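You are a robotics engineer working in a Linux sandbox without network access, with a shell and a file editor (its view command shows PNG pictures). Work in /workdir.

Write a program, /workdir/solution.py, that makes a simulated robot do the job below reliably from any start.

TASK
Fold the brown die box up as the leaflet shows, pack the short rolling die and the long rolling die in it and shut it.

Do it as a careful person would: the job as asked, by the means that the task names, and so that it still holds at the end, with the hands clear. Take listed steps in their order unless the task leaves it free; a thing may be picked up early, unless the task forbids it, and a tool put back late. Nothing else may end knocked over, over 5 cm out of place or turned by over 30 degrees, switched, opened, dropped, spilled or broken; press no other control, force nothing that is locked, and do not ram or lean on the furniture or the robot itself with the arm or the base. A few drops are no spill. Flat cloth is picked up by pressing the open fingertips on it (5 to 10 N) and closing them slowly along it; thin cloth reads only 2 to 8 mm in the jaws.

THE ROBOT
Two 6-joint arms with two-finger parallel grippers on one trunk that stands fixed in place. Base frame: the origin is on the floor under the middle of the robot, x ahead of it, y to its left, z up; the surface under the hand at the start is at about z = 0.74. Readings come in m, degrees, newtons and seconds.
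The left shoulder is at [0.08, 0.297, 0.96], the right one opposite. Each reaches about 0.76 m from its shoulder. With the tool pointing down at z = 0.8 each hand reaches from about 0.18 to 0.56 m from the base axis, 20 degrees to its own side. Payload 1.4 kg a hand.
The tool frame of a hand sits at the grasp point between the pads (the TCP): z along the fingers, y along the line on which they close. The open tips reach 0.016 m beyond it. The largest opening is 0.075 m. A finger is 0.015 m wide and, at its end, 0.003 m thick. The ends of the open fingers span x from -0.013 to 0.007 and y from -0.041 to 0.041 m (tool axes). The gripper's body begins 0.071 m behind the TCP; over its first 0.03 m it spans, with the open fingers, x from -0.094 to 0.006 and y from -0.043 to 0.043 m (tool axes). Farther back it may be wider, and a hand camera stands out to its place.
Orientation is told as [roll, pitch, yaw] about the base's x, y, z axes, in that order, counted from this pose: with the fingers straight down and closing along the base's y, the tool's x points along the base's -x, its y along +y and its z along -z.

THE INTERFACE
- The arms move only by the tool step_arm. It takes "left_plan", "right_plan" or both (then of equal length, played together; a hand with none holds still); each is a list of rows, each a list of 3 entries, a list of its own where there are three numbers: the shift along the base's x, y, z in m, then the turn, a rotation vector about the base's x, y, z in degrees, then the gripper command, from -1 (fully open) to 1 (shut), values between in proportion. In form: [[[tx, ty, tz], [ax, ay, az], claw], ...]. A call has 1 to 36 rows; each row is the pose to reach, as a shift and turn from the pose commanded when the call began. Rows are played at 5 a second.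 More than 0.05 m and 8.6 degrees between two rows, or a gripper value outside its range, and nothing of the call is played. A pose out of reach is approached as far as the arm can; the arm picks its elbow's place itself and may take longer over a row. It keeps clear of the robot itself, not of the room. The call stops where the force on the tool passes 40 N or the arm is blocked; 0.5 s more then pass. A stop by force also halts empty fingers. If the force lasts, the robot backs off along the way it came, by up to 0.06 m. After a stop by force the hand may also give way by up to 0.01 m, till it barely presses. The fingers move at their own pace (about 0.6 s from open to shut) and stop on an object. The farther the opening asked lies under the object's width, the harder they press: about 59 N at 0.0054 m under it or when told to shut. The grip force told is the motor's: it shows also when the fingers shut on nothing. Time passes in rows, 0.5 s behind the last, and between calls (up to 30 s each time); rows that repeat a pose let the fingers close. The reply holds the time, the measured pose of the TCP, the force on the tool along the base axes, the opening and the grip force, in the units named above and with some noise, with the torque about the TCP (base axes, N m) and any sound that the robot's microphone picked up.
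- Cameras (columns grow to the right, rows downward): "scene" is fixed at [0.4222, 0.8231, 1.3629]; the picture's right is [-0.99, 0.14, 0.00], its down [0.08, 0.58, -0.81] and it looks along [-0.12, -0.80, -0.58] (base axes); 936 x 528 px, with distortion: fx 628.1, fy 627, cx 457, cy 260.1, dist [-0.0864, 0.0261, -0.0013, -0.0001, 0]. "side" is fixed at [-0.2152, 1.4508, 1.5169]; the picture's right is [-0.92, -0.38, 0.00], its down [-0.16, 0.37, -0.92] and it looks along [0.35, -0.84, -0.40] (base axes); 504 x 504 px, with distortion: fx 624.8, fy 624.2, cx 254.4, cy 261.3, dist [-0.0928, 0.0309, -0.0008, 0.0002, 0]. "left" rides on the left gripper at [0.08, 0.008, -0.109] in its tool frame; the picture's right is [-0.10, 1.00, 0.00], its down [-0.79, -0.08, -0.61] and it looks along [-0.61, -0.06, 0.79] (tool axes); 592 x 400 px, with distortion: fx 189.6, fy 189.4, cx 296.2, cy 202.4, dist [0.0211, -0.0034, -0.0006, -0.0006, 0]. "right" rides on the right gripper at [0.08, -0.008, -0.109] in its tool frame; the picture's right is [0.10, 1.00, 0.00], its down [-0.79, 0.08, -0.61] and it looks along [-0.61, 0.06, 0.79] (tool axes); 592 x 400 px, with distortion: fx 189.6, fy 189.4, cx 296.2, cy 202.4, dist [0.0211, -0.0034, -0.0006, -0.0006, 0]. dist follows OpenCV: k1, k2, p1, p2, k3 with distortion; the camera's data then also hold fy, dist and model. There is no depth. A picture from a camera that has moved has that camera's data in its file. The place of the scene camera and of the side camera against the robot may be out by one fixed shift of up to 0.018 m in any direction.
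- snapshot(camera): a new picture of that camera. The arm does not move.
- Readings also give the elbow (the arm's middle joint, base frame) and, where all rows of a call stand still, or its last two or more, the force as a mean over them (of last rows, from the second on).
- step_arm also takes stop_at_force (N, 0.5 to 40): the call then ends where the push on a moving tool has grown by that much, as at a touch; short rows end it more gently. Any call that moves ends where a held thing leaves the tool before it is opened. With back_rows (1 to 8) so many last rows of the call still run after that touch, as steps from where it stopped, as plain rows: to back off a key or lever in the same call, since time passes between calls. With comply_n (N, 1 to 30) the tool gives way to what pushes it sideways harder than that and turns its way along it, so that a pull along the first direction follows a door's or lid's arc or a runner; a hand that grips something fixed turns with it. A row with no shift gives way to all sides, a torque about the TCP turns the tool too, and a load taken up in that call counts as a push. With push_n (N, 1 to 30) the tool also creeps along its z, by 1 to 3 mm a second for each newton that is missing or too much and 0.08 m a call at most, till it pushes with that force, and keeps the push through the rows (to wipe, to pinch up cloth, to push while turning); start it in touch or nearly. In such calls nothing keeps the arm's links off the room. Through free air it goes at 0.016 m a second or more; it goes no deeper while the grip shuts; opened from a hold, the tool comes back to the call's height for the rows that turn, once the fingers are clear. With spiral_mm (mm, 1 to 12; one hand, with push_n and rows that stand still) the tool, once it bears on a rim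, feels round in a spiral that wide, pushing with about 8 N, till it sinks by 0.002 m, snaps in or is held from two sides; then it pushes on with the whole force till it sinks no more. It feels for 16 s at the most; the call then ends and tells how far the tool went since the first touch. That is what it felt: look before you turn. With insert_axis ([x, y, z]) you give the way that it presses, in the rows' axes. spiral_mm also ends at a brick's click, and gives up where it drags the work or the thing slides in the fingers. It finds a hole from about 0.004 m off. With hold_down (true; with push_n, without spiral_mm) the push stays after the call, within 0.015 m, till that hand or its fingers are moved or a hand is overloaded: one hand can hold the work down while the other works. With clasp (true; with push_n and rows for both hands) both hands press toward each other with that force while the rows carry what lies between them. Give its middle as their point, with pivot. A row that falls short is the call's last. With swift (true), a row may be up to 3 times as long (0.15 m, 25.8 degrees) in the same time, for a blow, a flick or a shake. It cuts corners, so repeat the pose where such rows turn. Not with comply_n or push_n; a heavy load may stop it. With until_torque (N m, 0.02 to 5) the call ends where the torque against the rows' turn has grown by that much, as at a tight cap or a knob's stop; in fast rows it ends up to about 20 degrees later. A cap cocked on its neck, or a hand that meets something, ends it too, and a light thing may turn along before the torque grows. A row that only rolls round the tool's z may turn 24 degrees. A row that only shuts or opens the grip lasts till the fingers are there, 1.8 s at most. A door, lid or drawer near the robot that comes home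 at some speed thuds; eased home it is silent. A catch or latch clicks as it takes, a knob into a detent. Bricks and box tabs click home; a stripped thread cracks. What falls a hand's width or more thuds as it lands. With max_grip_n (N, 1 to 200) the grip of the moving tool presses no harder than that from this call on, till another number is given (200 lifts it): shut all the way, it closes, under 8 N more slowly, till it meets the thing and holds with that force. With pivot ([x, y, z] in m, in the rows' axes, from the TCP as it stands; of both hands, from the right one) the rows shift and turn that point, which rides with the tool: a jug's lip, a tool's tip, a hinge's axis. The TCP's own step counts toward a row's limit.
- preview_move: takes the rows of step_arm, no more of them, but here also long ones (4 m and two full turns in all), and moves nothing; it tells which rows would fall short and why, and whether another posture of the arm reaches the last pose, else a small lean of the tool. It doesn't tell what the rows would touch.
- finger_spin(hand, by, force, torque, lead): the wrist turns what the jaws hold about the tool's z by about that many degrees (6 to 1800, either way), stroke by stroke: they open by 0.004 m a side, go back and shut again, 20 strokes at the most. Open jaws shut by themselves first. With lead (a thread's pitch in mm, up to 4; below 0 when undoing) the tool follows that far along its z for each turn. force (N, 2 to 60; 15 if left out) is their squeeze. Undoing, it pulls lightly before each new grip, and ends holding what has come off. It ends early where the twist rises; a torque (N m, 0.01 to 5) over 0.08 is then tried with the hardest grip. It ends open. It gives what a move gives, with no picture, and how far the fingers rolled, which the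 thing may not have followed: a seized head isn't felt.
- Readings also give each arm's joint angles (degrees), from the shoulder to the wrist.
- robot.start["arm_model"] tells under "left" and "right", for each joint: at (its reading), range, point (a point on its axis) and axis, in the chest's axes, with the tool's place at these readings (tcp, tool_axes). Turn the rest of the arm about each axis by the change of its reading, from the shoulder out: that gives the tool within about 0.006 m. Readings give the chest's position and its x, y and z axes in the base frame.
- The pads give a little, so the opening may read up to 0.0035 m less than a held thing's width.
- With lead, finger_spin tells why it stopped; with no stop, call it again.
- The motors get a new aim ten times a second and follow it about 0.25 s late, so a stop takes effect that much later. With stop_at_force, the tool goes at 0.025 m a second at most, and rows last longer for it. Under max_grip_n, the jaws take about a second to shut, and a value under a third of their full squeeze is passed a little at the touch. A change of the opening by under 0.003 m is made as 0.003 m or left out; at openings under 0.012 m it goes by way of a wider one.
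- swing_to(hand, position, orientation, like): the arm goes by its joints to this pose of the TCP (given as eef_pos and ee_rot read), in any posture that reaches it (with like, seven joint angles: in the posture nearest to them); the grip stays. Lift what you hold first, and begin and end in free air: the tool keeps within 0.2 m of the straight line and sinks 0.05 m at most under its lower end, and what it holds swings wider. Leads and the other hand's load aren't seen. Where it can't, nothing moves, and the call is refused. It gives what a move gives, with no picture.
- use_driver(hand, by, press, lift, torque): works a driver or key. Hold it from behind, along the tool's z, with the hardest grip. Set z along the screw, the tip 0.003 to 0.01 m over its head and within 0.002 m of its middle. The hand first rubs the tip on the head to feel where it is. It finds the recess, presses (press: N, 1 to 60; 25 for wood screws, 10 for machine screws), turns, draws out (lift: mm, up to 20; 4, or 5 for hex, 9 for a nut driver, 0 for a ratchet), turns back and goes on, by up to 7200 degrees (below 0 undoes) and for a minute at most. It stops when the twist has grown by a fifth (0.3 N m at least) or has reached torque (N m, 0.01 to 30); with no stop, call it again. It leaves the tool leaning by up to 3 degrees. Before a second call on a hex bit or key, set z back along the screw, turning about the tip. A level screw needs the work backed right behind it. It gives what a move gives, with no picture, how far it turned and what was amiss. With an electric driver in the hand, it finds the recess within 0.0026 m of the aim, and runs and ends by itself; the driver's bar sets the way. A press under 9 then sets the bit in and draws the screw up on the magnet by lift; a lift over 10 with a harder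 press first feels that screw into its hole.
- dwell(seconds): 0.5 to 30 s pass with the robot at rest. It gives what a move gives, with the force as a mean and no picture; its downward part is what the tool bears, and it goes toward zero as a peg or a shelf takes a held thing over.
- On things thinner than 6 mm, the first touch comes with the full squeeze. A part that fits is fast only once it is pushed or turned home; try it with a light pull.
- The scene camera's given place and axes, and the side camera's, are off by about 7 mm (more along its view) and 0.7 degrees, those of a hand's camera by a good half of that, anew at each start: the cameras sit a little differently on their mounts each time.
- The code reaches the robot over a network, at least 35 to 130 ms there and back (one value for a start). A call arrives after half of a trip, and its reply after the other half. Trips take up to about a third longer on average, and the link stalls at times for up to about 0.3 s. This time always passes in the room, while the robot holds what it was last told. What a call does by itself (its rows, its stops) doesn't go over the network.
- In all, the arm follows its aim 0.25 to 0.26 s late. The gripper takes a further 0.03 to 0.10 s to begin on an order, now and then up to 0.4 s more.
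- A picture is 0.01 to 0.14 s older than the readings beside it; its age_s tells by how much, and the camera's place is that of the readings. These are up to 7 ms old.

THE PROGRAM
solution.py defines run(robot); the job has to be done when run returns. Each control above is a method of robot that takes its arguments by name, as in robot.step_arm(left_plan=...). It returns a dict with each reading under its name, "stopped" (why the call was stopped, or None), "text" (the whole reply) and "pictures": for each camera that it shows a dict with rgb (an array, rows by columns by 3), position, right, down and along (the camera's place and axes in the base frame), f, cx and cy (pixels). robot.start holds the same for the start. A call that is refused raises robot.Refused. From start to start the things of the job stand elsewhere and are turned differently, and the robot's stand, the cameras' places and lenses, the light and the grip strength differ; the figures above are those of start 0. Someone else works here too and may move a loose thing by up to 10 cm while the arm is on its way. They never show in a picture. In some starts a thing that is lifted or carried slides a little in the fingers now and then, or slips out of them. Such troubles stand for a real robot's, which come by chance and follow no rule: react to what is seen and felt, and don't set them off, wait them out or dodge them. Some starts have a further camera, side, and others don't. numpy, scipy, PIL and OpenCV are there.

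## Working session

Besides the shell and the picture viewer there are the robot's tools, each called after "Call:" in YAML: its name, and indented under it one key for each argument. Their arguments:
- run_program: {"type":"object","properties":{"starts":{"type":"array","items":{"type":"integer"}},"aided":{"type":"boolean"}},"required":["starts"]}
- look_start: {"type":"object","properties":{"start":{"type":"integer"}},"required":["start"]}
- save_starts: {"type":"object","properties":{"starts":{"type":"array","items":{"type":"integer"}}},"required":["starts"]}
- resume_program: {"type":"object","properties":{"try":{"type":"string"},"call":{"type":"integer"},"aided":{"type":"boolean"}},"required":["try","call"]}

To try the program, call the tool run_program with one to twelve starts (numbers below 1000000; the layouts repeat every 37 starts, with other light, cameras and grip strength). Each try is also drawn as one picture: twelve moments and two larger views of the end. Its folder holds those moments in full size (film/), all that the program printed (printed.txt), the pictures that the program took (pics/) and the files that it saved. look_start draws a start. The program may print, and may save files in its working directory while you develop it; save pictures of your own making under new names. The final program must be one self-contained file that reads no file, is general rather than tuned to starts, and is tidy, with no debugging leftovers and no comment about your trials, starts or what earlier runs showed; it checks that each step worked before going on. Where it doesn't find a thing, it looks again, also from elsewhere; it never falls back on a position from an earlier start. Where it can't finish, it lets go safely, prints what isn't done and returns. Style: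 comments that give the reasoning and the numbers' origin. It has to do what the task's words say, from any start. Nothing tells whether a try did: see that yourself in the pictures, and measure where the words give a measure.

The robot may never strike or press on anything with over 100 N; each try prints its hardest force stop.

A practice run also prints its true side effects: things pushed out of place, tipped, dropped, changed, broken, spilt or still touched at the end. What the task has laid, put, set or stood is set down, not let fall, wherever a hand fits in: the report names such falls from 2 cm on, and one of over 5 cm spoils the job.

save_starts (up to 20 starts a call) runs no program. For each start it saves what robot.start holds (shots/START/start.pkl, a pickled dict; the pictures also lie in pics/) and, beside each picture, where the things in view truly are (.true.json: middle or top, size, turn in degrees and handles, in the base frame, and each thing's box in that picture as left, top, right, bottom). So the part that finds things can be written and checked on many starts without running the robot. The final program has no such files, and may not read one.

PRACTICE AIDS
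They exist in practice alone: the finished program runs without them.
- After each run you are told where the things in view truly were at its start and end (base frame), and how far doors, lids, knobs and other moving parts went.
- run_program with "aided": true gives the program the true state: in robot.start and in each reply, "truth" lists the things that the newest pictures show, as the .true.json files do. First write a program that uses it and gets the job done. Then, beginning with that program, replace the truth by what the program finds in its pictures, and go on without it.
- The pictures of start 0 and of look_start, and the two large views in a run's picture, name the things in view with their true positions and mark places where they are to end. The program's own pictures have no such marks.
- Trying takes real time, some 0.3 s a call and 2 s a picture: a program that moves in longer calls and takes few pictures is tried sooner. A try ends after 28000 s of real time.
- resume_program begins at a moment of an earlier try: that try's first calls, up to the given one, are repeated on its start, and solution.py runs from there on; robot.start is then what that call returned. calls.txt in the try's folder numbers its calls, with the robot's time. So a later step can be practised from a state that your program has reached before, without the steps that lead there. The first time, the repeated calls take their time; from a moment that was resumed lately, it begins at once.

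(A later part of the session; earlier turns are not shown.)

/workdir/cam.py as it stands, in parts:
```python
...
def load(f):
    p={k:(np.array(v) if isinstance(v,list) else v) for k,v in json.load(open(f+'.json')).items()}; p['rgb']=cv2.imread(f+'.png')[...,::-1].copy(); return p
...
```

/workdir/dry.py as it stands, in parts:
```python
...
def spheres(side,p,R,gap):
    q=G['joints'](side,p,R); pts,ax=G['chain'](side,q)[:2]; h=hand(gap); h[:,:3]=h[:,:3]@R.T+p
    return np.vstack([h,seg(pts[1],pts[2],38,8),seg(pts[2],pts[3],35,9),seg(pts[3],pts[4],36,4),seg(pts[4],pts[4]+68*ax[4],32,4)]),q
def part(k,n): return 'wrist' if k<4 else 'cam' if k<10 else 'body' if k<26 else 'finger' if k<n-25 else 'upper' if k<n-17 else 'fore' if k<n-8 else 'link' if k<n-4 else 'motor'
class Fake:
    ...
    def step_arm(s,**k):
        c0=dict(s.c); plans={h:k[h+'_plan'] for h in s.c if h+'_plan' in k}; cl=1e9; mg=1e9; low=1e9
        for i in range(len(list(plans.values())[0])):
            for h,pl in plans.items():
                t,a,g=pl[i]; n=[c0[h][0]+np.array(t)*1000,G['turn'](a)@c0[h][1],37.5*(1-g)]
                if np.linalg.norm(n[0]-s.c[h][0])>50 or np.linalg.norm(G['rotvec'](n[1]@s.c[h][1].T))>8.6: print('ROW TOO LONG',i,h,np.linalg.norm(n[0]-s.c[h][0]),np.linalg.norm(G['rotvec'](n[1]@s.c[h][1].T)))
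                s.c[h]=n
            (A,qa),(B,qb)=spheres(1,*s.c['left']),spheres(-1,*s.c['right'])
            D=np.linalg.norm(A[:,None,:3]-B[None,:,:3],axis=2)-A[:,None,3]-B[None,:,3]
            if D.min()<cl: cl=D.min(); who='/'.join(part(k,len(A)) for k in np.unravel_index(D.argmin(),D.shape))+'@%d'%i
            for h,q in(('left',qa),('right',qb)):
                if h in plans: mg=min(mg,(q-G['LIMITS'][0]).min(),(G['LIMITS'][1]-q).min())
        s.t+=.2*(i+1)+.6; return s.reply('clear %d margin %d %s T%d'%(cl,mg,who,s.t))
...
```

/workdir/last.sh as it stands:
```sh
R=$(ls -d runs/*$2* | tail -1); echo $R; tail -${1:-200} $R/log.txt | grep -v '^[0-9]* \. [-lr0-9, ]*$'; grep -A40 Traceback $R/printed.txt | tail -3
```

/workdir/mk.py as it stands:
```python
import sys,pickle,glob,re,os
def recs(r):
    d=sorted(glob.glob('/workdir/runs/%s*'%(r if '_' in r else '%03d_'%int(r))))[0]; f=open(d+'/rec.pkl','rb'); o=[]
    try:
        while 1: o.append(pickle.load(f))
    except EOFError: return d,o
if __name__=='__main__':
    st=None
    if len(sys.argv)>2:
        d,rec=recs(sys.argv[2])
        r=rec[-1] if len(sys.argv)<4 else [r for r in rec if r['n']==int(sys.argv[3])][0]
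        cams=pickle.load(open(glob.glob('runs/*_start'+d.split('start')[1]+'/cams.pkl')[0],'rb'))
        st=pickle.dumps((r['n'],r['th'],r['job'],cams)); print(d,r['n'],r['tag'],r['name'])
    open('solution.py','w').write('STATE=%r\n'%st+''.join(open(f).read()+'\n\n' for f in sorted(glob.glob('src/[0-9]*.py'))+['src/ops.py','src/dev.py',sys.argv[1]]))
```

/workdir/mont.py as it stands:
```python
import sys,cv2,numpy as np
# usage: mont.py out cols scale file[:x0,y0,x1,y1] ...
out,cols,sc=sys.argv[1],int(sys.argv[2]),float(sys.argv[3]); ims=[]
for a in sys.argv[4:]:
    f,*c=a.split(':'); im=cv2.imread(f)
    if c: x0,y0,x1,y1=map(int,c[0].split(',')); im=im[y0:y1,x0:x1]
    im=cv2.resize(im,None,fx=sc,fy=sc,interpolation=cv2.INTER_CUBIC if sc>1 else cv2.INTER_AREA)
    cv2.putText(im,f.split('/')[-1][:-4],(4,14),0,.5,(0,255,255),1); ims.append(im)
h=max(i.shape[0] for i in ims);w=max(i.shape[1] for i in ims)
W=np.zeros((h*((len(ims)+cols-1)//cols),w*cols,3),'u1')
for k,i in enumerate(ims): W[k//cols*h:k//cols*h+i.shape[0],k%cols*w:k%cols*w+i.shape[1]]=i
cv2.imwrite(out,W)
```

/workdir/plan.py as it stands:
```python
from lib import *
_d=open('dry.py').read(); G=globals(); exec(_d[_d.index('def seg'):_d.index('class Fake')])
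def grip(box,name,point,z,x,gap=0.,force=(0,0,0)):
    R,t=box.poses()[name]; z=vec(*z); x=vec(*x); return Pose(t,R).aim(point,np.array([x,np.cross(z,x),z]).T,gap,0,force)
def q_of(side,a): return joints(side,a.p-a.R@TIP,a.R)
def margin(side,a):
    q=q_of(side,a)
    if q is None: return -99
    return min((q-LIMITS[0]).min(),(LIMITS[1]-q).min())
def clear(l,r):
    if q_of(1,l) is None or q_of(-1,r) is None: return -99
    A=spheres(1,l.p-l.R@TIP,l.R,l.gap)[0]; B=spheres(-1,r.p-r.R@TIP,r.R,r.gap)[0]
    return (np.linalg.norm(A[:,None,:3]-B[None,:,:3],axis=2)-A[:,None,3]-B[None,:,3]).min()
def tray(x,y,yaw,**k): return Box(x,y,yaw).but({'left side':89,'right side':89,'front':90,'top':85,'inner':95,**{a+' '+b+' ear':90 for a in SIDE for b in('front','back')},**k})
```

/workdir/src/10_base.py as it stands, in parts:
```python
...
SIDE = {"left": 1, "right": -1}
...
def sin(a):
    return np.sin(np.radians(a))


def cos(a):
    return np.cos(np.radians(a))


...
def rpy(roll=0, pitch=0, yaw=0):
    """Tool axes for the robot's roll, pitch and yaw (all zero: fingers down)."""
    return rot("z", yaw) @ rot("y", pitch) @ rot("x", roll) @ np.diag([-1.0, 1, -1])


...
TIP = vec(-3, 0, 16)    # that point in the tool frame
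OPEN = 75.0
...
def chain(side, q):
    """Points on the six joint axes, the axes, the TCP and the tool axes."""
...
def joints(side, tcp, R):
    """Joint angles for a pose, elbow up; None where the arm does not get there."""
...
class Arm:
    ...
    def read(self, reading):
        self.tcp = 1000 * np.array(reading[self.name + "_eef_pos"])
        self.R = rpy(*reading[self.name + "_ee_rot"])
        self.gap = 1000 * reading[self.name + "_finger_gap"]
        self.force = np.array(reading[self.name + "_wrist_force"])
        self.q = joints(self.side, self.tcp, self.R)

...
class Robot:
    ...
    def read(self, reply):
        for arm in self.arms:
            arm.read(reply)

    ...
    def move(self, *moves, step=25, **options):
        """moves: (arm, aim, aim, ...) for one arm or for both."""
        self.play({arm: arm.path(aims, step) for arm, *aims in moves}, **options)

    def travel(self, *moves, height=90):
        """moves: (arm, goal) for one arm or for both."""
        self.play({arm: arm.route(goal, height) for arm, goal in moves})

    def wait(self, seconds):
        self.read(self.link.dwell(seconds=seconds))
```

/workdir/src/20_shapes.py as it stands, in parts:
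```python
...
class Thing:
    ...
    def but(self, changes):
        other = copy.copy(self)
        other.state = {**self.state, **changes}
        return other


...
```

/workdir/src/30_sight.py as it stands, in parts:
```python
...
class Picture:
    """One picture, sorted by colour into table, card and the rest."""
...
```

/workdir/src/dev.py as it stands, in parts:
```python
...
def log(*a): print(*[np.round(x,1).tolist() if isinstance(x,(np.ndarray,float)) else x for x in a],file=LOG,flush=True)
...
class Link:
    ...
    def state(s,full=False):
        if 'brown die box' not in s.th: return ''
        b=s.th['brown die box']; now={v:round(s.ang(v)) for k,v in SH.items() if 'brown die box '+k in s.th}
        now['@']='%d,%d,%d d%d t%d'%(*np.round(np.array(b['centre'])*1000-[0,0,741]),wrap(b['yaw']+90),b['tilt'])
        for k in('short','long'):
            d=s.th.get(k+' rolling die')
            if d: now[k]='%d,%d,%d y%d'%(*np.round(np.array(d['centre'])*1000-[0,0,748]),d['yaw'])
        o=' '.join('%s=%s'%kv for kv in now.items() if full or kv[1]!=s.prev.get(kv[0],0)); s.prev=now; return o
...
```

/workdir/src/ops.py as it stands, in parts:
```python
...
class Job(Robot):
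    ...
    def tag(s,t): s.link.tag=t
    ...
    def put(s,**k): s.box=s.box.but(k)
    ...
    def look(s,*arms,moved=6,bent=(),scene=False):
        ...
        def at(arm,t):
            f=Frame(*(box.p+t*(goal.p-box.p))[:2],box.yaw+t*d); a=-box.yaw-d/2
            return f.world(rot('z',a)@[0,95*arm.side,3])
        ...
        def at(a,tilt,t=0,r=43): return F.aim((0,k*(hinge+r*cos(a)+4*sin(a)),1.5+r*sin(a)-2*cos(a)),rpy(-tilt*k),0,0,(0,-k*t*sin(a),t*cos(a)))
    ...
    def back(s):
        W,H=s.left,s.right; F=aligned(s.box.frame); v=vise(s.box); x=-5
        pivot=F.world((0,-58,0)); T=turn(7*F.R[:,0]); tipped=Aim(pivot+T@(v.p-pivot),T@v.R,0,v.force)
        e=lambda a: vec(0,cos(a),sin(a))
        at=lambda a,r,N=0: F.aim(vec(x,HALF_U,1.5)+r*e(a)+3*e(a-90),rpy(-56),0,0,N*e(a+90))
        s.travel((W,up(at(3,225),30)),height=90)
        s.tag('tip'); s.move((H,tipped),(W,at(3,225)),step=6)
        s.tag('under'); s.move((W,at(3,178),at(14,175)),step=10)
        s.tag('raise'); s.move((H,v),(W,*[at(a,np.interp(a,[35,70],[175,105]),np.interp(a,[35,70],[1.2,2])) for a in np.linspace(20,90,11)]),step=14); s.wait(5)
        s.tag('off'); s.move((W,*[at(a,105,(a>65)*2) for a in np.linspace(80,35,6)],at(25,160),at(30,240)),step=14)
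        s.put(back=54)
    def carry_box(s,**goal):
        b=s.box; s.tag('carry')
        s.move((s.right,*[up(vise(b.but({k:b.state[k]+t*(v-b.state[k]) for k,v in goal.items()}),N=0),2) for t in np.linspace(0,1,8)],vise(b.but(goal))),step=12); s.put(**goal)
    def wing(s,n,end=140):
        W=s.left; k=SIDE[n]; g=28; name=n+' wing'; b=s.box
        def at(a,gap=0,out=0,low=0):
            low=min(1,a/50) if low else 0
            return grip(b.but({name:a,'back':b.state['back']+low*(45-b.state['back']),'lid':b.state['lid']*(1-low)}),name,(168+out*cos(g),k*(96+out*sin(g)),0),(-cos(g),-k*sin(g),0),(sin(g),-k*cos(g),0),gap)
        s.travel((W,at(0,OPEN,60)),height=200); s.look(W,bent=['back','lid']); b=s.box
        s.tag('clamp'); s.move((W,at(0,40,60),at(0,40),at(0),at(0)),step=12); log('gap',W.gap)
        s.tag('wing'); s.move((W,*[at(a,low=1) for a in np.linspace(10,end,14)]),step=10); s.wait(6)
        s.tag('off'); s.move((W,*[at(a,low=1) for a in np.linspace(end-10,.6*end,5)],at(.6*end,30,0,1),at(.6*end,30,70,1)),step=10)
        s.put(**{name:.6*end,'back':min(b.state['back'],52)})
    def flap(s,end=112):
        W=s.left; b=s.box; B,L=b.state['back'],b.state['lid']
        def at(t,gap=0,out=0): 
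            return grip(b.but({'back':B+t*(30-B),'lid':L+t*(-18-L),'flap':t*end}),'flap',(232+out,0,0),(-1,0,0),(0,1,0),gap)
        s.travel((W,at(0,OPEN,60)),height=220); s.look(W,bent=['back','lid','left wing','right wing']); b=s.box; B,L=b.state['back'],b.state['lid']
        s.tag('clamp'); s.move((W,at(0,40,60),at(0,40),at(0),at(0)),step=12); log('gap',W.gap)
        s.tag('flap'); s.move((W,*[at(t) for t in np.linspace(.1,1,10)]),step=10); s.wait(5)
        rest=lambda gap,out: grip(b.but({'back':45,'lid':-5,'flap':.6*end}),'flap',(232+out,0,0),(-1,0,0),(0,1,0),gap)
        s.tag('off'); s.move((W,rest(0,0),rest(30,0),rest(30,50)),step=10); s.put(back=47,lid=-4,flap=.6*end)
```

View /workdir/v/a.png

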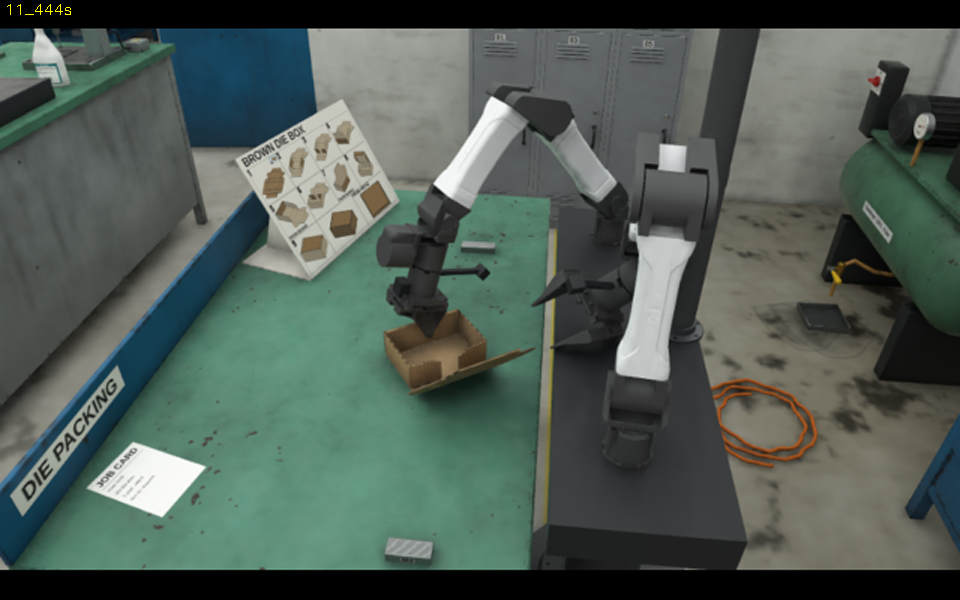

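```bash
cd /workdir && cat > p1.py <<'E'
from plan import *
st=pickle.load(open('shots/22/start.pkl','rb')); P=Picture(st['pictures']['scene'])
for px in((671,294),(712,20)):
    x=cv2.undistortPoints(np.array([[px]],float),P.K,P.dist)[0,0]; d=P.C@[*x,1]; print((P.p-d*P.p[1]/d[1]).round())
def vise(b,p=18,v=5): return grip(b,'front',(-78,v,3.4),(cos(p),-sin(p),0),(sin(p),cos(p),0),10)
def wing(b,n,W,out=0,g=28):
    s=SIDE[n]; return grip(b.but({n+' wing':W}),n+' wing',(168+out*cos(g),s*(96+out*sin(g)),0),(-cos(g),-s*sin(g),0),(sin(g),-s*cos(g),0),3)
def near(a):
    S=spheres(1,a.p-a.R@TIP,a.R,40)[0]; return (np.hypot(S[:,0]+20,S[:,1])-S[:,3]-35).min()
for n in SIDE:
  out=[]
  for x in(390,410,430):
   for y in(-40,0,40):
    for yaw in(100,110,120,130):
      b=tray(x,y,yaw,back=45); b0=tray(x,y,yaw,back=54,lid=12); A=[wing(b0,n,0,60),wing(b0,n,0)]+[wing(b,n,W) for W in(35,70,105,145)]+[wing(b,n,85,70)]
      m=min(margin(1,a) for a in A); v=vise(b)
      if m>5 and margin(-1,v)>5: out.append((round(m),x,y,yaw,'vise',round(margin(-1,v)),'clear',round(min(clear(a,v) for a in A)),'pole',round(min(near(a) for a in A))))
  out.sort(reverse=True); print(n)
  for o in [o for o in out if o[-1]>50][:8]: print(o)
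E
python3 p1.py
```

```text
[-68.   0. 855.]
[ -42.   -0. 1330.]
left
(43, 430, 0, 130, 'vise', 58, 'clear', 49, 'pole', 64)
(42, 430, -40, 130, 'vise', 61, 'clear', 44, 'pole', 59)
(41, 430, -40, 120, 'vise', 63, 'clear', 61, 'pole', 68)
(37, 430, 40, 130, 'vise', 54, 'clear', 55, 'pole', 71)
(36, 410, 40, 130, 'vise', 57, 'clear', 59, 'pole', 51)
(35, 430, 0, 120, 'vise', 60, 'clear', 66, 'pole', 77)
(34, 410, 0, 120, 'vise', 62, 'clear', 67, 'pole', 58)
(31, 390, -40, 110, 'vise', 66, 'clear', 74, 'pole', 53)
right
(27, 390, -40, 130, 'vise', 66, 'clear', 81, 'pole', 176)
(24, 410, -40, 130, 'vise', 64, 'clear', 81, 'pole', 185)
(23, 390, 0, 130, 'vise', 64, 'clear', 81, 'pole', 192)
(21, 430, -40, 130, 'vise', 61, 'clear', 81, 'pole', 193)
(20, 410, 0, 130, 'vise', 61, 'clear', 81, 'pole', 201)
(18, 390, 40, 130, 'vise', 60, 'clear', 81, 'pole', 209)
(16, 430, 0, 130, 'vise', 58, 'clear', 81, 'pole', 208)
(15, 410, 40, 130, 'vise', 57, 'clear', 81, 'pole', 216)
```

```bash
cd /workdir && python3 - <<'E'
s=open('dry.py').read()
s=s.replace("            for h,q in(('left',qa)","            for S in A,B:\n                d=(np.hypot(S[:,0]+50,S[:,1])-S[:,3]-45).min()\n                if d<cl: cl=d; who='POLE'\n            for h,q in(('left',qa)")
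open('dry.py','w').write(s)
s=open('src/ops.py').read()
s=s.replace("*[at(a,np.interp(a,[35,70],[175,105]),np.interp(a,[35,70],[1.2,2])) for a in np.linspace(20,90,11)]),step=14)","*[at(a,r,200/r) for a,r in((25,175),(35,175),(45,165),(55,140),(65,95),(70,45),(80,45),(90,45))]),step=12)")
s=s.replace("*[at(a,105,(a>65)*2) for a in np.linspace(80,35,6)],at(25,160),at(30,240))","at(75,45,3),at(55,45),at(30,60),at(20,120),at(25,230))")
s=s.replace("s.put(back=54)","s.put(back=52,lid=10)")
open('src/ops.py','w').write(s)
E
cat > src/e9.py <<'E'
def go(L,j):
    j.back()
    j.carry_box(x=420,y=-10,yaw=128); j.wing('left'); j.wing('right'); j.carry_box(x=390,y=0,yaw=110); j.flap()
E
python3 mk.py src/e9.py 031_start22 131 && python3 dry.py
```

```text
/workdir/runs/031_start22 131 e-back step_arm
153 flap clear 9 margin 16 motor/motor@14 T94
155 off clear 17 margin 7 motor/motor@0 T102
last: ['155', 'off'] T102
```

```bash
cd /workdir && sed -i 's/t\*(30-B)/min(1,1.3*t)*(22-B)/; s/t\*(-18-L)/min(1,1.3*t)*(-16-L)/' src/ops.py && python3 mk.py src/e9.py 031_start22 131 && python3 dry.py
```

```text
/workdir/runs/031_start22 131 e-back step_arm
155 off clear 28 margin 7 motor/motor@0 T103
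last: ['155', 'off'] T103
```

Call:
resume_program:
  try: "031_start22"
  call: 131
  aided: true

```text
start 22: the program crashed; ended at 445 s after 11 calls; force stops 0; side effects: die box front is still touched; die box inner is still touched; picture: runs/032_start22/film.png
truly, at the start (base frame, m): brown die box middle [0.362, -0.063, 0.741], turned -86.0 degrees; short rolling die middle [0.464, 0.232, 0.748], turned -105.0 degrees; brown die box inside top [0.364, -0.063, 0.743], turned -86.0 degrees; long rolling die middle [0.285, -0.327, 0.748], turned -23.0 degrees; brown die box left side middle [0.355, 0.04, 0.741], turned to -0.0 degrees (shut 90.0, open 0.0); brown die box left front ear middle [0.272, 0.033, 0.741], turned to -0.0 degrees (shut 90.0, open 0.0); brown die box left back ear middle [0.437, 0.046, 0.741], turned to 0.0 degrees (shut 90.0, open 0.0); brown die box front wall middle [0.279, -0.07, 0.741], turned to -0.0 degrees (shut 90.0, open 0.0); brown die box right front ear middle [0.288, -0.172, 0.741], turned to -0.0 degrees (shut 90.0, open 0.0); brown die box right side middle [0.37, -0.166, 0.741], turned to -0.0 degrees (shut 90.0, open 0.0); brown die box wall top middle [0.25, -0.072, 0.741], turned to -0.0 degrees (shut 90.0, open 0.0); brown die box back wall middle [0.446, -0.057, 0.741], turned to -0.0 degrees (shut 90.0, open 0.0); brown die box left lid wing middle [0.519, 0.039, 0.741], turned to 0.0 degrees (shut 90.0, open 0.0); brown die box inner wall middle [0.22, -0.074, 0.741], turned to -0.0 degrees (shut 90.0, open 0.0); brown die box right back ear middle [0.453, -0.16, 0.741], turned to 0.0 degrees (shut 90.0, open 0.0); brown die box lid middle [0.523, -0.051, 0.741], turned to -0.0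 degrees (shut 90.0, open 0.0)
truly, at the end (base frame, m): brown die box middle [0.418, -0.015, 0.742], turned 39.0 degrees; short rolling die middle [0.347, 0.418, 0.748], turned -179.0 degrees; brown die box inside top [0.417, -0.013, 0.743], turned 39.0 degrees; long rolling die middle [0.344, -0.415, 0.748], turned 0.0 degrees; brown die box inner wall middle [0.449, -0.054, 0.769], turned to 98.4 degrees (shut 90.0, open 0.0); brown die box front wall middle [0.453, -0.059, 0.768], turned to 90.0 degrees (shut 90.0, open 0.0); brown die box wall top middle [0.451, -0.056, 0.795], turned to 82.1 degrees (shut 90.0, open 0.0); brown die box left front ear middle [0.414, -0.086, 0.768], turned to 89.6 degrees (shut 90.0, open 0.0); brown die box left lid wing middle [0.271, 0.023, 0.826], turned to 0.0 degrees (shut 90.0, open 0.0); brown die box left side middle [0.358, -0.063, 0.768], turned to 89.1 degrees (shut 90.0, open 0.0); brown die box right side middle [0.478, 0.033, 0.768], turned to 89.4 degrees (shut 90.0, open 0.0); brown die box left back ear middle [0.346, -0.001, 0.769], turned to 85.7 degrees (shut 90.0, open 0.0); brown die box right back ear middle [0.42, 0.058, 0.769], turned to 86.2 degrees (shut 90.0, open 0.0); brown die box back wall middle [0.37, 0.045, 0.76], turned to 42.6 degrees (shut 90.0, open 0.0); brown die box lid flap middle [0.32, 0.107, 0.887], turned to 1.0 degrees (shut 90.0, open 0.0); brown die box lid middle [0.342, 0.079, 0.823], turned to 17.9 degrees (shut 90.0, open 0.0)
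truly, parts that move: brown die box left side turns from 90 (shut) to 0 (open) degrees: -0 at the start, -0 to 89.8 on the way, 89.1 at the end; brown die box left front ear turns from 90 (shut) to 0 (open) degrees: -0 at the start, -0 to 89.9 on the way, 89.6 at the end; brown die box left back ear turns from 90 (shut) to 0 (open) degrees: 0 at the start, -4.8 to 141.6 on the way, 85.7 at the end; brown die box front wall turns from 90 (shut) to 0 (open) degrees: -0 at the start, -0 to 90.4 on the way, 90 at the end; brown die box right front ear turns from 90 (shut) to 0 (open) degrees: -0 at the start, -0 to -0 on the way, -0 at the end; brown die box right side turns from 90 (shut) to 0 (open) degrees: -0 at the start, -0 to 89.5 on the way, 89.4 at the end; brown die box wall top turns from 90 (shut) to 0 (open) degrees: -0 at the start, -0 to 82.7 on the way, 82.1 at the end; brown die box back wall turns from 90 (shut) to 0 (open) degrees: -0 at the start, -0.5 to 86.6 on the way, 42.6 at the end
Traceback (most recent call last):
  File "solution.py", line 916, in run
    try: go(L,j)
         ~~^^^^^
  File "solution.py", line 922, in go
    j.carry_box(x=420,y=-10,yaw=128); j.wing('left'); j.wing('right'); j.carry_box(x=390,y=0,yaw=110); j.flap()
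                                      ~~~~~~^^^^^^^^
  File "solution.py", line 836, in wing
    s.tag('clamp'); s.move((W,at(0,40,60),at(0,40),at(0),at(0)),step=12); log('gap',W.gap)
                    ~~~~~~^^^^^^^^^^^^^^^^^^^^^^^^^^^^^^^^^^^^^^^^^^^^^^
  File "solution.py", line 289, in move
    self.play({arm: arm.path(aims, step) for arm, *aims in moves}, **options)
    ~~~~~~~~~^^^^^^^^^^^^^^^^^^^^^^^^^^^^^^^^^^^^^^^^^^^^^^^^^^^^^^^^^^^^^^^^
  File "solution.py", line 912, in play
    def play(s,rows,**k): s.link.flush(); _play(s,rows,**k)
                                          ~~~~~^^^^^^^^^^^^
  File "solution.py", line 285, in play
    raise Trouble(reply["stopped"] or short[0])
<run_path>.Trouble: row 2 (row 2: the arm would meet the robot's body; short by 0.014 m and 2.0 degrees)
```

```bash
cd /workdir && sh last.sh
```

```text
runs/032_start22
132 . l-3,-1,-1 Ls=90 Rs=89 Lf=90 Rf=90 Lb=83 Rb=86 F=90 T=82 I=98 @=392,-5,0 d105 t0 short=347,418,0 y-179 long=344,-415,0 y0
133 tip l1,1,-1 r-1,-3,-3 g8 @=389,-8,6 d105 t6
134 under l-2,0,1 Lid=4 @=389,-8,7 d105 t6
135 raise l4,-4,7 r0,-4,-2 g8 Ls=89 Lb=89 Rb=89 T=83 B=86 Lid=20 @=390,-8,1 d105 t0
136 . B=87 @=391,-8,1 d105 t0
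137 off l0,0,0 Lb=86 Rb=86 B=43 Lid=18 Fl=1 @=390,-8,0 d105 t0
138 carry r-1,-2,-2 g8 T=82 @=417,-15,1 d129 t0
139 . l42,90,56 @=418,-15,1 d129 t0
   look 157 0.95 err x+3 T+3 I-3 Lb+4 Rb+4 l[-0.0, 0.3, 0.9] r[-0.7, 2.9, 1.7]
142 clamp l-38,1,43 g40  left hand out of reach, approached as far as the arm can: row 2 (row 2: the arm would meet the robot's body; s
  File "solution.py", line 285, in play
    raise Trouble(reply["stopped"] or short[0])
<run_path>.Trouble: row 2 (row 2: the arm would meet the robot's body; short by 0.014 m and 2.0 degrees)
```

```bash
cd /workdir && python3 - <<'E'
from plan import *
d,r=mk.recs('032')
np.set_printoptions(precision=0,suppress=True)
for e in r[-4:]:
    if 'left_eef_pos' not in e['r']: continue
    h='left'; p=1000*np.array(e['r'][h+'_eef_pos']); R=rpy(*e['r'][h+'_ee_rot']); q=joints(1,p,R); S=spheres(1,p,R,75)[0]
    print(e['n'],p,q,*chain(1,q)[0][2:5],'cam',S[4,:3],'motor',S[-1,:3])
    print([(k,v) for k,v in e['r'].items() if 'reach' in k])
E
python3 mont.py v/a.png 1 1.5 $(ls runs/032_start22/film/* | tail -1)
```

```text
139 [267. 102. 956.] [-59.   6. 107.  64.  16.  45.] [  84.  261. 1223.] [ 212.   47. 1183.] [ 214.   44. 1109.] cam [ 255.  169. 1073.] motor [ 249.  -14. 1113.]
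[]
140 [211.  12. 897.] [-86.  14. 123.  35.  39.  53.] [  65.  217. 1216.] [  78.    5. 1080.] [  79.   -6. 1007.] cam [ 188.   76. 1014.] motor [  83.  -73. 1017.]
[]
142 [206.   6. 890.] [-88.  16. 122.  34.  40.  50.] [  64.  206. 1213.] [  73.   -2. 1071.] [ 74. -13. 998.] cam [ 180.   72. 1004.] motor [  77.  -80. 1008.]
[('left hand out of reach, approached as far as the arm can', "row 2 (row 2: the arm would meet the robot's body; short by 0.014 m and 2.0 degrees)")]
```

View /workdir/v/a.png

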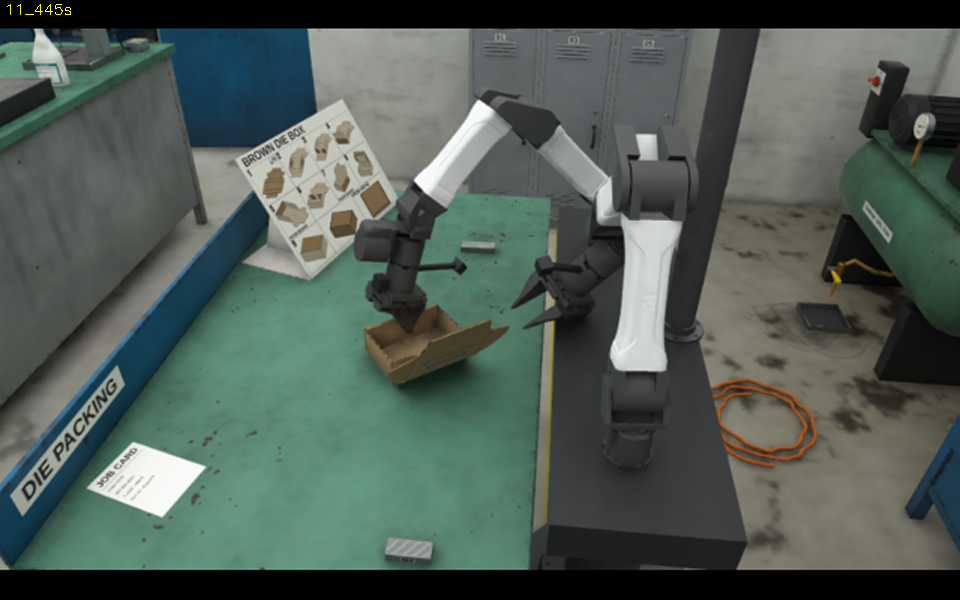

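```bash
cd /workdir && python3 - <<'E'
from plan import *
np.set_printoptions(precision=0,suppress=True)
for run,n in(('031',140),('032',140),('032',142)):
    e=[e for e in mk.recs(run)[1] if e['n']==n][0]
    h='left'; p=1000*np.array(e['r'][h+'_eef_pos']); R=rpy(*e['r'][h+'_ee_rot']); S=spheres(1,p,R,1000*e['r']['left_finger_gap'])[0]
    d=np.hypot(np.maximum(S[:,0]-130,0),np.maximum(S[:,2]-855,0))-S[:,3]; k=d.argmin()
    dp=np.hypot(S[:,0]+60,S[:,1])-S[:,3]-30
    print(run,n,'platform',d[k].round(),S[k],'pole',dp.min().round())
st=pickle.load(open('shots/22/start.pkl','rb')); P=Picture(st['pictures']['scene'])
def ray(px): x=cv2.undistortPoints(np.array([[px]],float),P.K,P.dist)[0,0]; return P.C@[*x,1]
for f in((548,525),(560,207),(745,541),(628,455)):
    d=ray((f[0]/1.5*936/640,(f[1]/1.5-19)*1.4625)); print(f,[(P.p-d*(P.p[2]-z)/d[2]).round() for z in(830,855,890)])
E
```

```text
031 140 platform 12.0 [137.  59. 868.   4.] pole 13.0
032 140 platform 20.0 [118.   3. 885.  10.] pole 72.0
032 142 platform 20.0 [123. -18. 886.  10.] pole 67.0
(548, 525) [array([163., 412., 830.]), array([164., 431., 855.]), array([166., 457., 890.])]
(560, 207) [array([ 155., -493.,  830.]), array([ 156., -443.,  855.]), array([ 159., -373.,  890.])]
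(745, 541) [array([-87., 411., 830.]), array([-77., 430., 855.]), array([-64., 457., 890.])]
(628, 455) [array([ 52., 279., 830.]), array([ 57., 302., 855.]), array([ 64., 335., 890.])]
```

```bash
cd /workdir
python3 - <<'E'
s=open('dry.py').read()
s=s.replace("d=(np.hypot(S[:,0]+50,S[:,1])-S[:,3]-45).min()","d=body(S)").replace("who='POLE'","who='BODY'")
s=s.replace("def part(k,n)","def body(S): S=np.vstack([S[:-25],S[-17:]]); return min((np.hypot(S[:,0]+60,S[:,1])-S[:,3]-45).min(),(np.hypot(np.maximum(S[:,0]-160,0),np.maximum(S[:,2]-855,0))-S[:,3]-15).min())\ndef part(k,n)")
open('dry.py','w').write(s)
E
cat > p1.py <<'E'
from plan import *
def vise(b,p=18,v=5): return grip(b,'front',(-78,v,3.4),(cos(p),-sin(p),0),(sin(p),cos(p),0),10)
def wing(b,n,W,out=0,g=28):
    s=SIDE[n]; return grip(b.but({n+' wing':W}),n+' wing',(168+out*cos(g),s*(96+out*sin(g)),0),(-cos(g),-s*sin(g),0),(sin(g),-s*cos(g),0),3)
def near(a,gap=45): return body(spheres(1,a.p-a.R@TIP,a.R,gap)[0])
for g in 28,20:
  out=[]; n='left'
  for x in(400,420,440):
   for y in(-40,0,40):
    for yaw in(90,100,110,120):
      b=tray(x,y,yaw,back=45); b0=tray(x,y,yaw,back=41,lid=14); A=[wing(b0,n,0,60,g),wing(b0,n,0,0,g)]+[wing(b,n,W,0,g) for W in(35,70,105,145)]+[wing(b,n,85,70,g)]
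      m=min(margin(1,a) for a in A); v=vise(b)
      if m>5 and margin(-1,v)>5: out.append((round(m),x,y,yaw,'vise',round(margin(-1,v)),'clear',round(min(clear(a,v) for a in A)),'body',round(min(near(a) for a in A))))
  out.sort(reverse=True); print(g)
  for o in [o for o in out if o[-1]>12][:8]: print(o)
E
python3 p1.py
```

```text
28
20
```

```bash
cd /workdir && cat > p1.py <<'E'
from plan import *
def vise(b,p=18,v=5): return grip(b,'front',(-78,v,3.4),(cos(p),-sin(p),0),(sin(p),cos(p),0),10)
def wing(b,n,W,out=0,g=28):
    s=SIDE[n]; return grip(b.but({n+' wing':W}),n+' wing',(168+out*cos(g),s*(96+out*sin(g)),0),(-cos(g),-s*sin(g),0),(sin(g),-s*cos(g),0),3)
def near(a,gap=40): return body(spheres(1,a.p-a.R@TIP,a.R,gap)[0])
for g in 28,18:
  n='left'
  for x,y in((420,-20),(450,0),(470,30)):
    for yaw in(90,105,120):
      b=tray(x,y,yaw,back=45); b0=tray(x,y,yaw,back=43,lid=16); A=[wing(b0,n,0,45,g),wing(b0,n,0,0,g)]+[wing(b0,n,35,0,g)]+[wing(b,n,W,0,g) for W in(70,105,145)]+[wing(b,n,85,70,g)]
      v=vise(b); print(g,x,y,yaw,'m',[round(margin(1,a)) for a in A],'vise',round(margin(-1,v)),'clear',round(min(clear(a,v) for a in A)),'body',[round(near(a)) for a in A if q_of(1,a) is not None])
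E
python3 p1.py
```

```text
28 420 -20 90 m [-13, -13, 26, 48, 38, 17, 36] vise 63 clear 61 body [15, 17, 42, 107, 154, 172, 152]
28 420 -20 105 m [15, 16, 42, 48, 47, 37, 41] vise 64 clear 73 body [-3, -21, 28, 88, 116, 119, 119]
28 420 -20 120 m [34, 33, 57, 53, 54, 54, 43] vise 63 clear 64 body [-10, -28, 25, 66, 76, 77, 96]
28 450 0 90 m [-22, -20, 19, 44, 34, 10, 34] vise 57 clear 61 body [37, 47, 67, 136, 184, 201, 181]
28 450 0 105 m [11, 8, 41, 50, 44, 31, 40] vise 58 clear 75 body [9, 8, 50, 115, 143, 146, 148]
28 450 0 120 m [29, 29, 55, 54, 52, 51, 43] vise 57 clear 65 body [2, -14, 46, 94, 100, 101, 124]
28 470 30 90 m [-31, -28, 12, 38, 31, 4, 32] vise 51 clear 59 body [55, 67, 85, 153, 203, 220, 200]
28 470 30 105 m [2, 0, 37, 50, 42, 25, 39] vise 52 clear 76 body [19, 28, 67, 132, 161, 164, 167]
28 470 30 120 m [24, 24, 50, 52, 50, 45, 42] vise 50 clear 68 body [7, 6, 62, 111, 116, 118, 142]
18 420 -20 90 m [-22, -19, 20, 45, 47, 32, 41] vise 63 clear 81 body [41, 32, 58, 112, 151, 148, 151]
18 420 -20 105 m [12, 10, 38, 40, 55, 52, 51] vise 64 clear 100 body [16, -5, 42, 87, 97, 93, 115]
18 420 -20 120 m [29, 29, 48, 42, 49, 47, 48] vise 63 clear 90 body [5, -12, 32, 60, 53, 51, 89]
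18 450 0 90 m [-31, -27, 13, 39, 43, 25, 38] vise 57 clear 81 body [63, 60, 82, 140, 180, 177, 180]
18 450 0 105 m [2, 2, 38, 43, 57, 47, 49] vise 58 clear 99 body [32, 20, 62, 113, 125, 120, 144]
18 450 0 120 m [27, 27, 47, 43, 52, 53, 50] vise 57 clear 84 body [17, -2, 54, 85, 78, 75, 110]
18 470 30 90 m [-40, -35, 6, 32, 38, 19, 34] vise 51 clear 79 body [80, 80, 99, 159, 200, 196, 199]
18 470 30 105 m [-7, -6, 31, 44, 53, 41, 46] vise 52 clear 98 body [43, 39, 78, 131, 144, 138, 162]
18 470 30 120 m [23, 22, 44, 42, 54, 53, 51] vise 50 clear 84 body [28, 15, 70, 103, 95, 92, 122]
```

```bash
cd /workdir && python3 - <<'E'
s=open('src/ops.py').read()
i=s.index("    def wing(s,n"); j=s.index("    def flap(")
s=s[:i]+'''    def wing(s,n,end=140):
        W=s.left; k=SIDE[n]; g=25; name=n+' wing'; b=s.box
        def at(a,gap=0,out=0,low=0,w=0):
            return grip(b.but({name:a,'back':b.state['back']+low*(42-b.state['back']),'lid':b.state['lid']+low*(6-b.state['lid'])}),name,(168+out*cos(g),k*(96+out*sin(g)),w),(-cos(g),-k*sin(g),0),(sin(g),-k*cos(g),0),gap)
        s.travel((W,at(45,OPEN,60)),height=200); s.look(W,bent=['back','lid']); b=s.box
        s.tag('clamp'); s.move((W,at(32,55,55,0,-10),at(32,55,0,0,-10),at(32),at(32)),step=12); log('gap',W.gap)
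        s.tag('wing'); s.move((W,*[at(a,low=min(1,(a-32)/50)) for a in np.linspace(40,end,11)]),step=10); s.wait(6)
        s.tag('off'); s.move((W,*[at(a,low=(a-.6*end)/(.4*end)) for a in np.linspace(end-10,.6*end,5)],at(.6*end,30),at(.6*end,30,70)),step=10)
        s.put(**{name:.6*end})
'''+s[j:]
s=s.replace("s.put(back=52,lid=10)","s.put(back=44,lid=16)")
open('src/ops.py','w').write(s)
E
cat > src/e9.py <<'E'
def go(L,j):
    j.put(back=44,lid=16); j.carry_box(x=420,y=-10,yaw=110); j.wing('left'); j.wing('right'); j.flap()
E
python3 mk.py src/e9.py 032_start22 137 && python3 dry.py v
```

```text
/workdir/runs/032_start22 137 off step_arm
138 carry clear 25 margin 66 BODY T3
139 . clear 53 margin 18 BODY T11
140 . clear 50 margin 35 BODY T12
141 clamp clear 4 margin 38 BODY T15
142 wing clear 29 margin 43 BODY T20
144 off clear 12 margin 29 motor/fore@9 T30
last: ['144', 'off'] T30Traceback (most recent call last):
  File "/workdir/dry.py", line 52, in <module>
    try: G['run'](Fake())
         ~~~~~~~~^^^^^^^^
  File "solution.py", line 915, in run
    try: go(L,j)
         ~~^^^^^
  File "solution.py", line 920, in go
    j.put(back=44,lid=16); j.carry_box(x=420,y=-10,yaw=110); j.wing('left'); j.wing('right'); j.flap()
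                                                                             ~~~~~~^^^^^^^^^
  File "solution.py", line 834, in wing
    s.travel((W,at(45,OPEN,60)),height=200); s.look(W,bent=['back','lid']); b=s.box
    ~~~~~~~~^^^^^^^^^^^^^^^^^^^^^^^^^^^^^^^
  File "solution.py", line 293, in travel
    self.play({arm: arm.route(goal, height) for arm, goal in moves})
                    ~~~~~~~~~^^^^^^^^^^^^^^
  File "solution.py", line 239, in route
    raise Trouble("the %s hand does not reach %s" % (self.name, goal.p.round()))
sol.Trouble: the left hand does not reach [479. 140. 893.]
```

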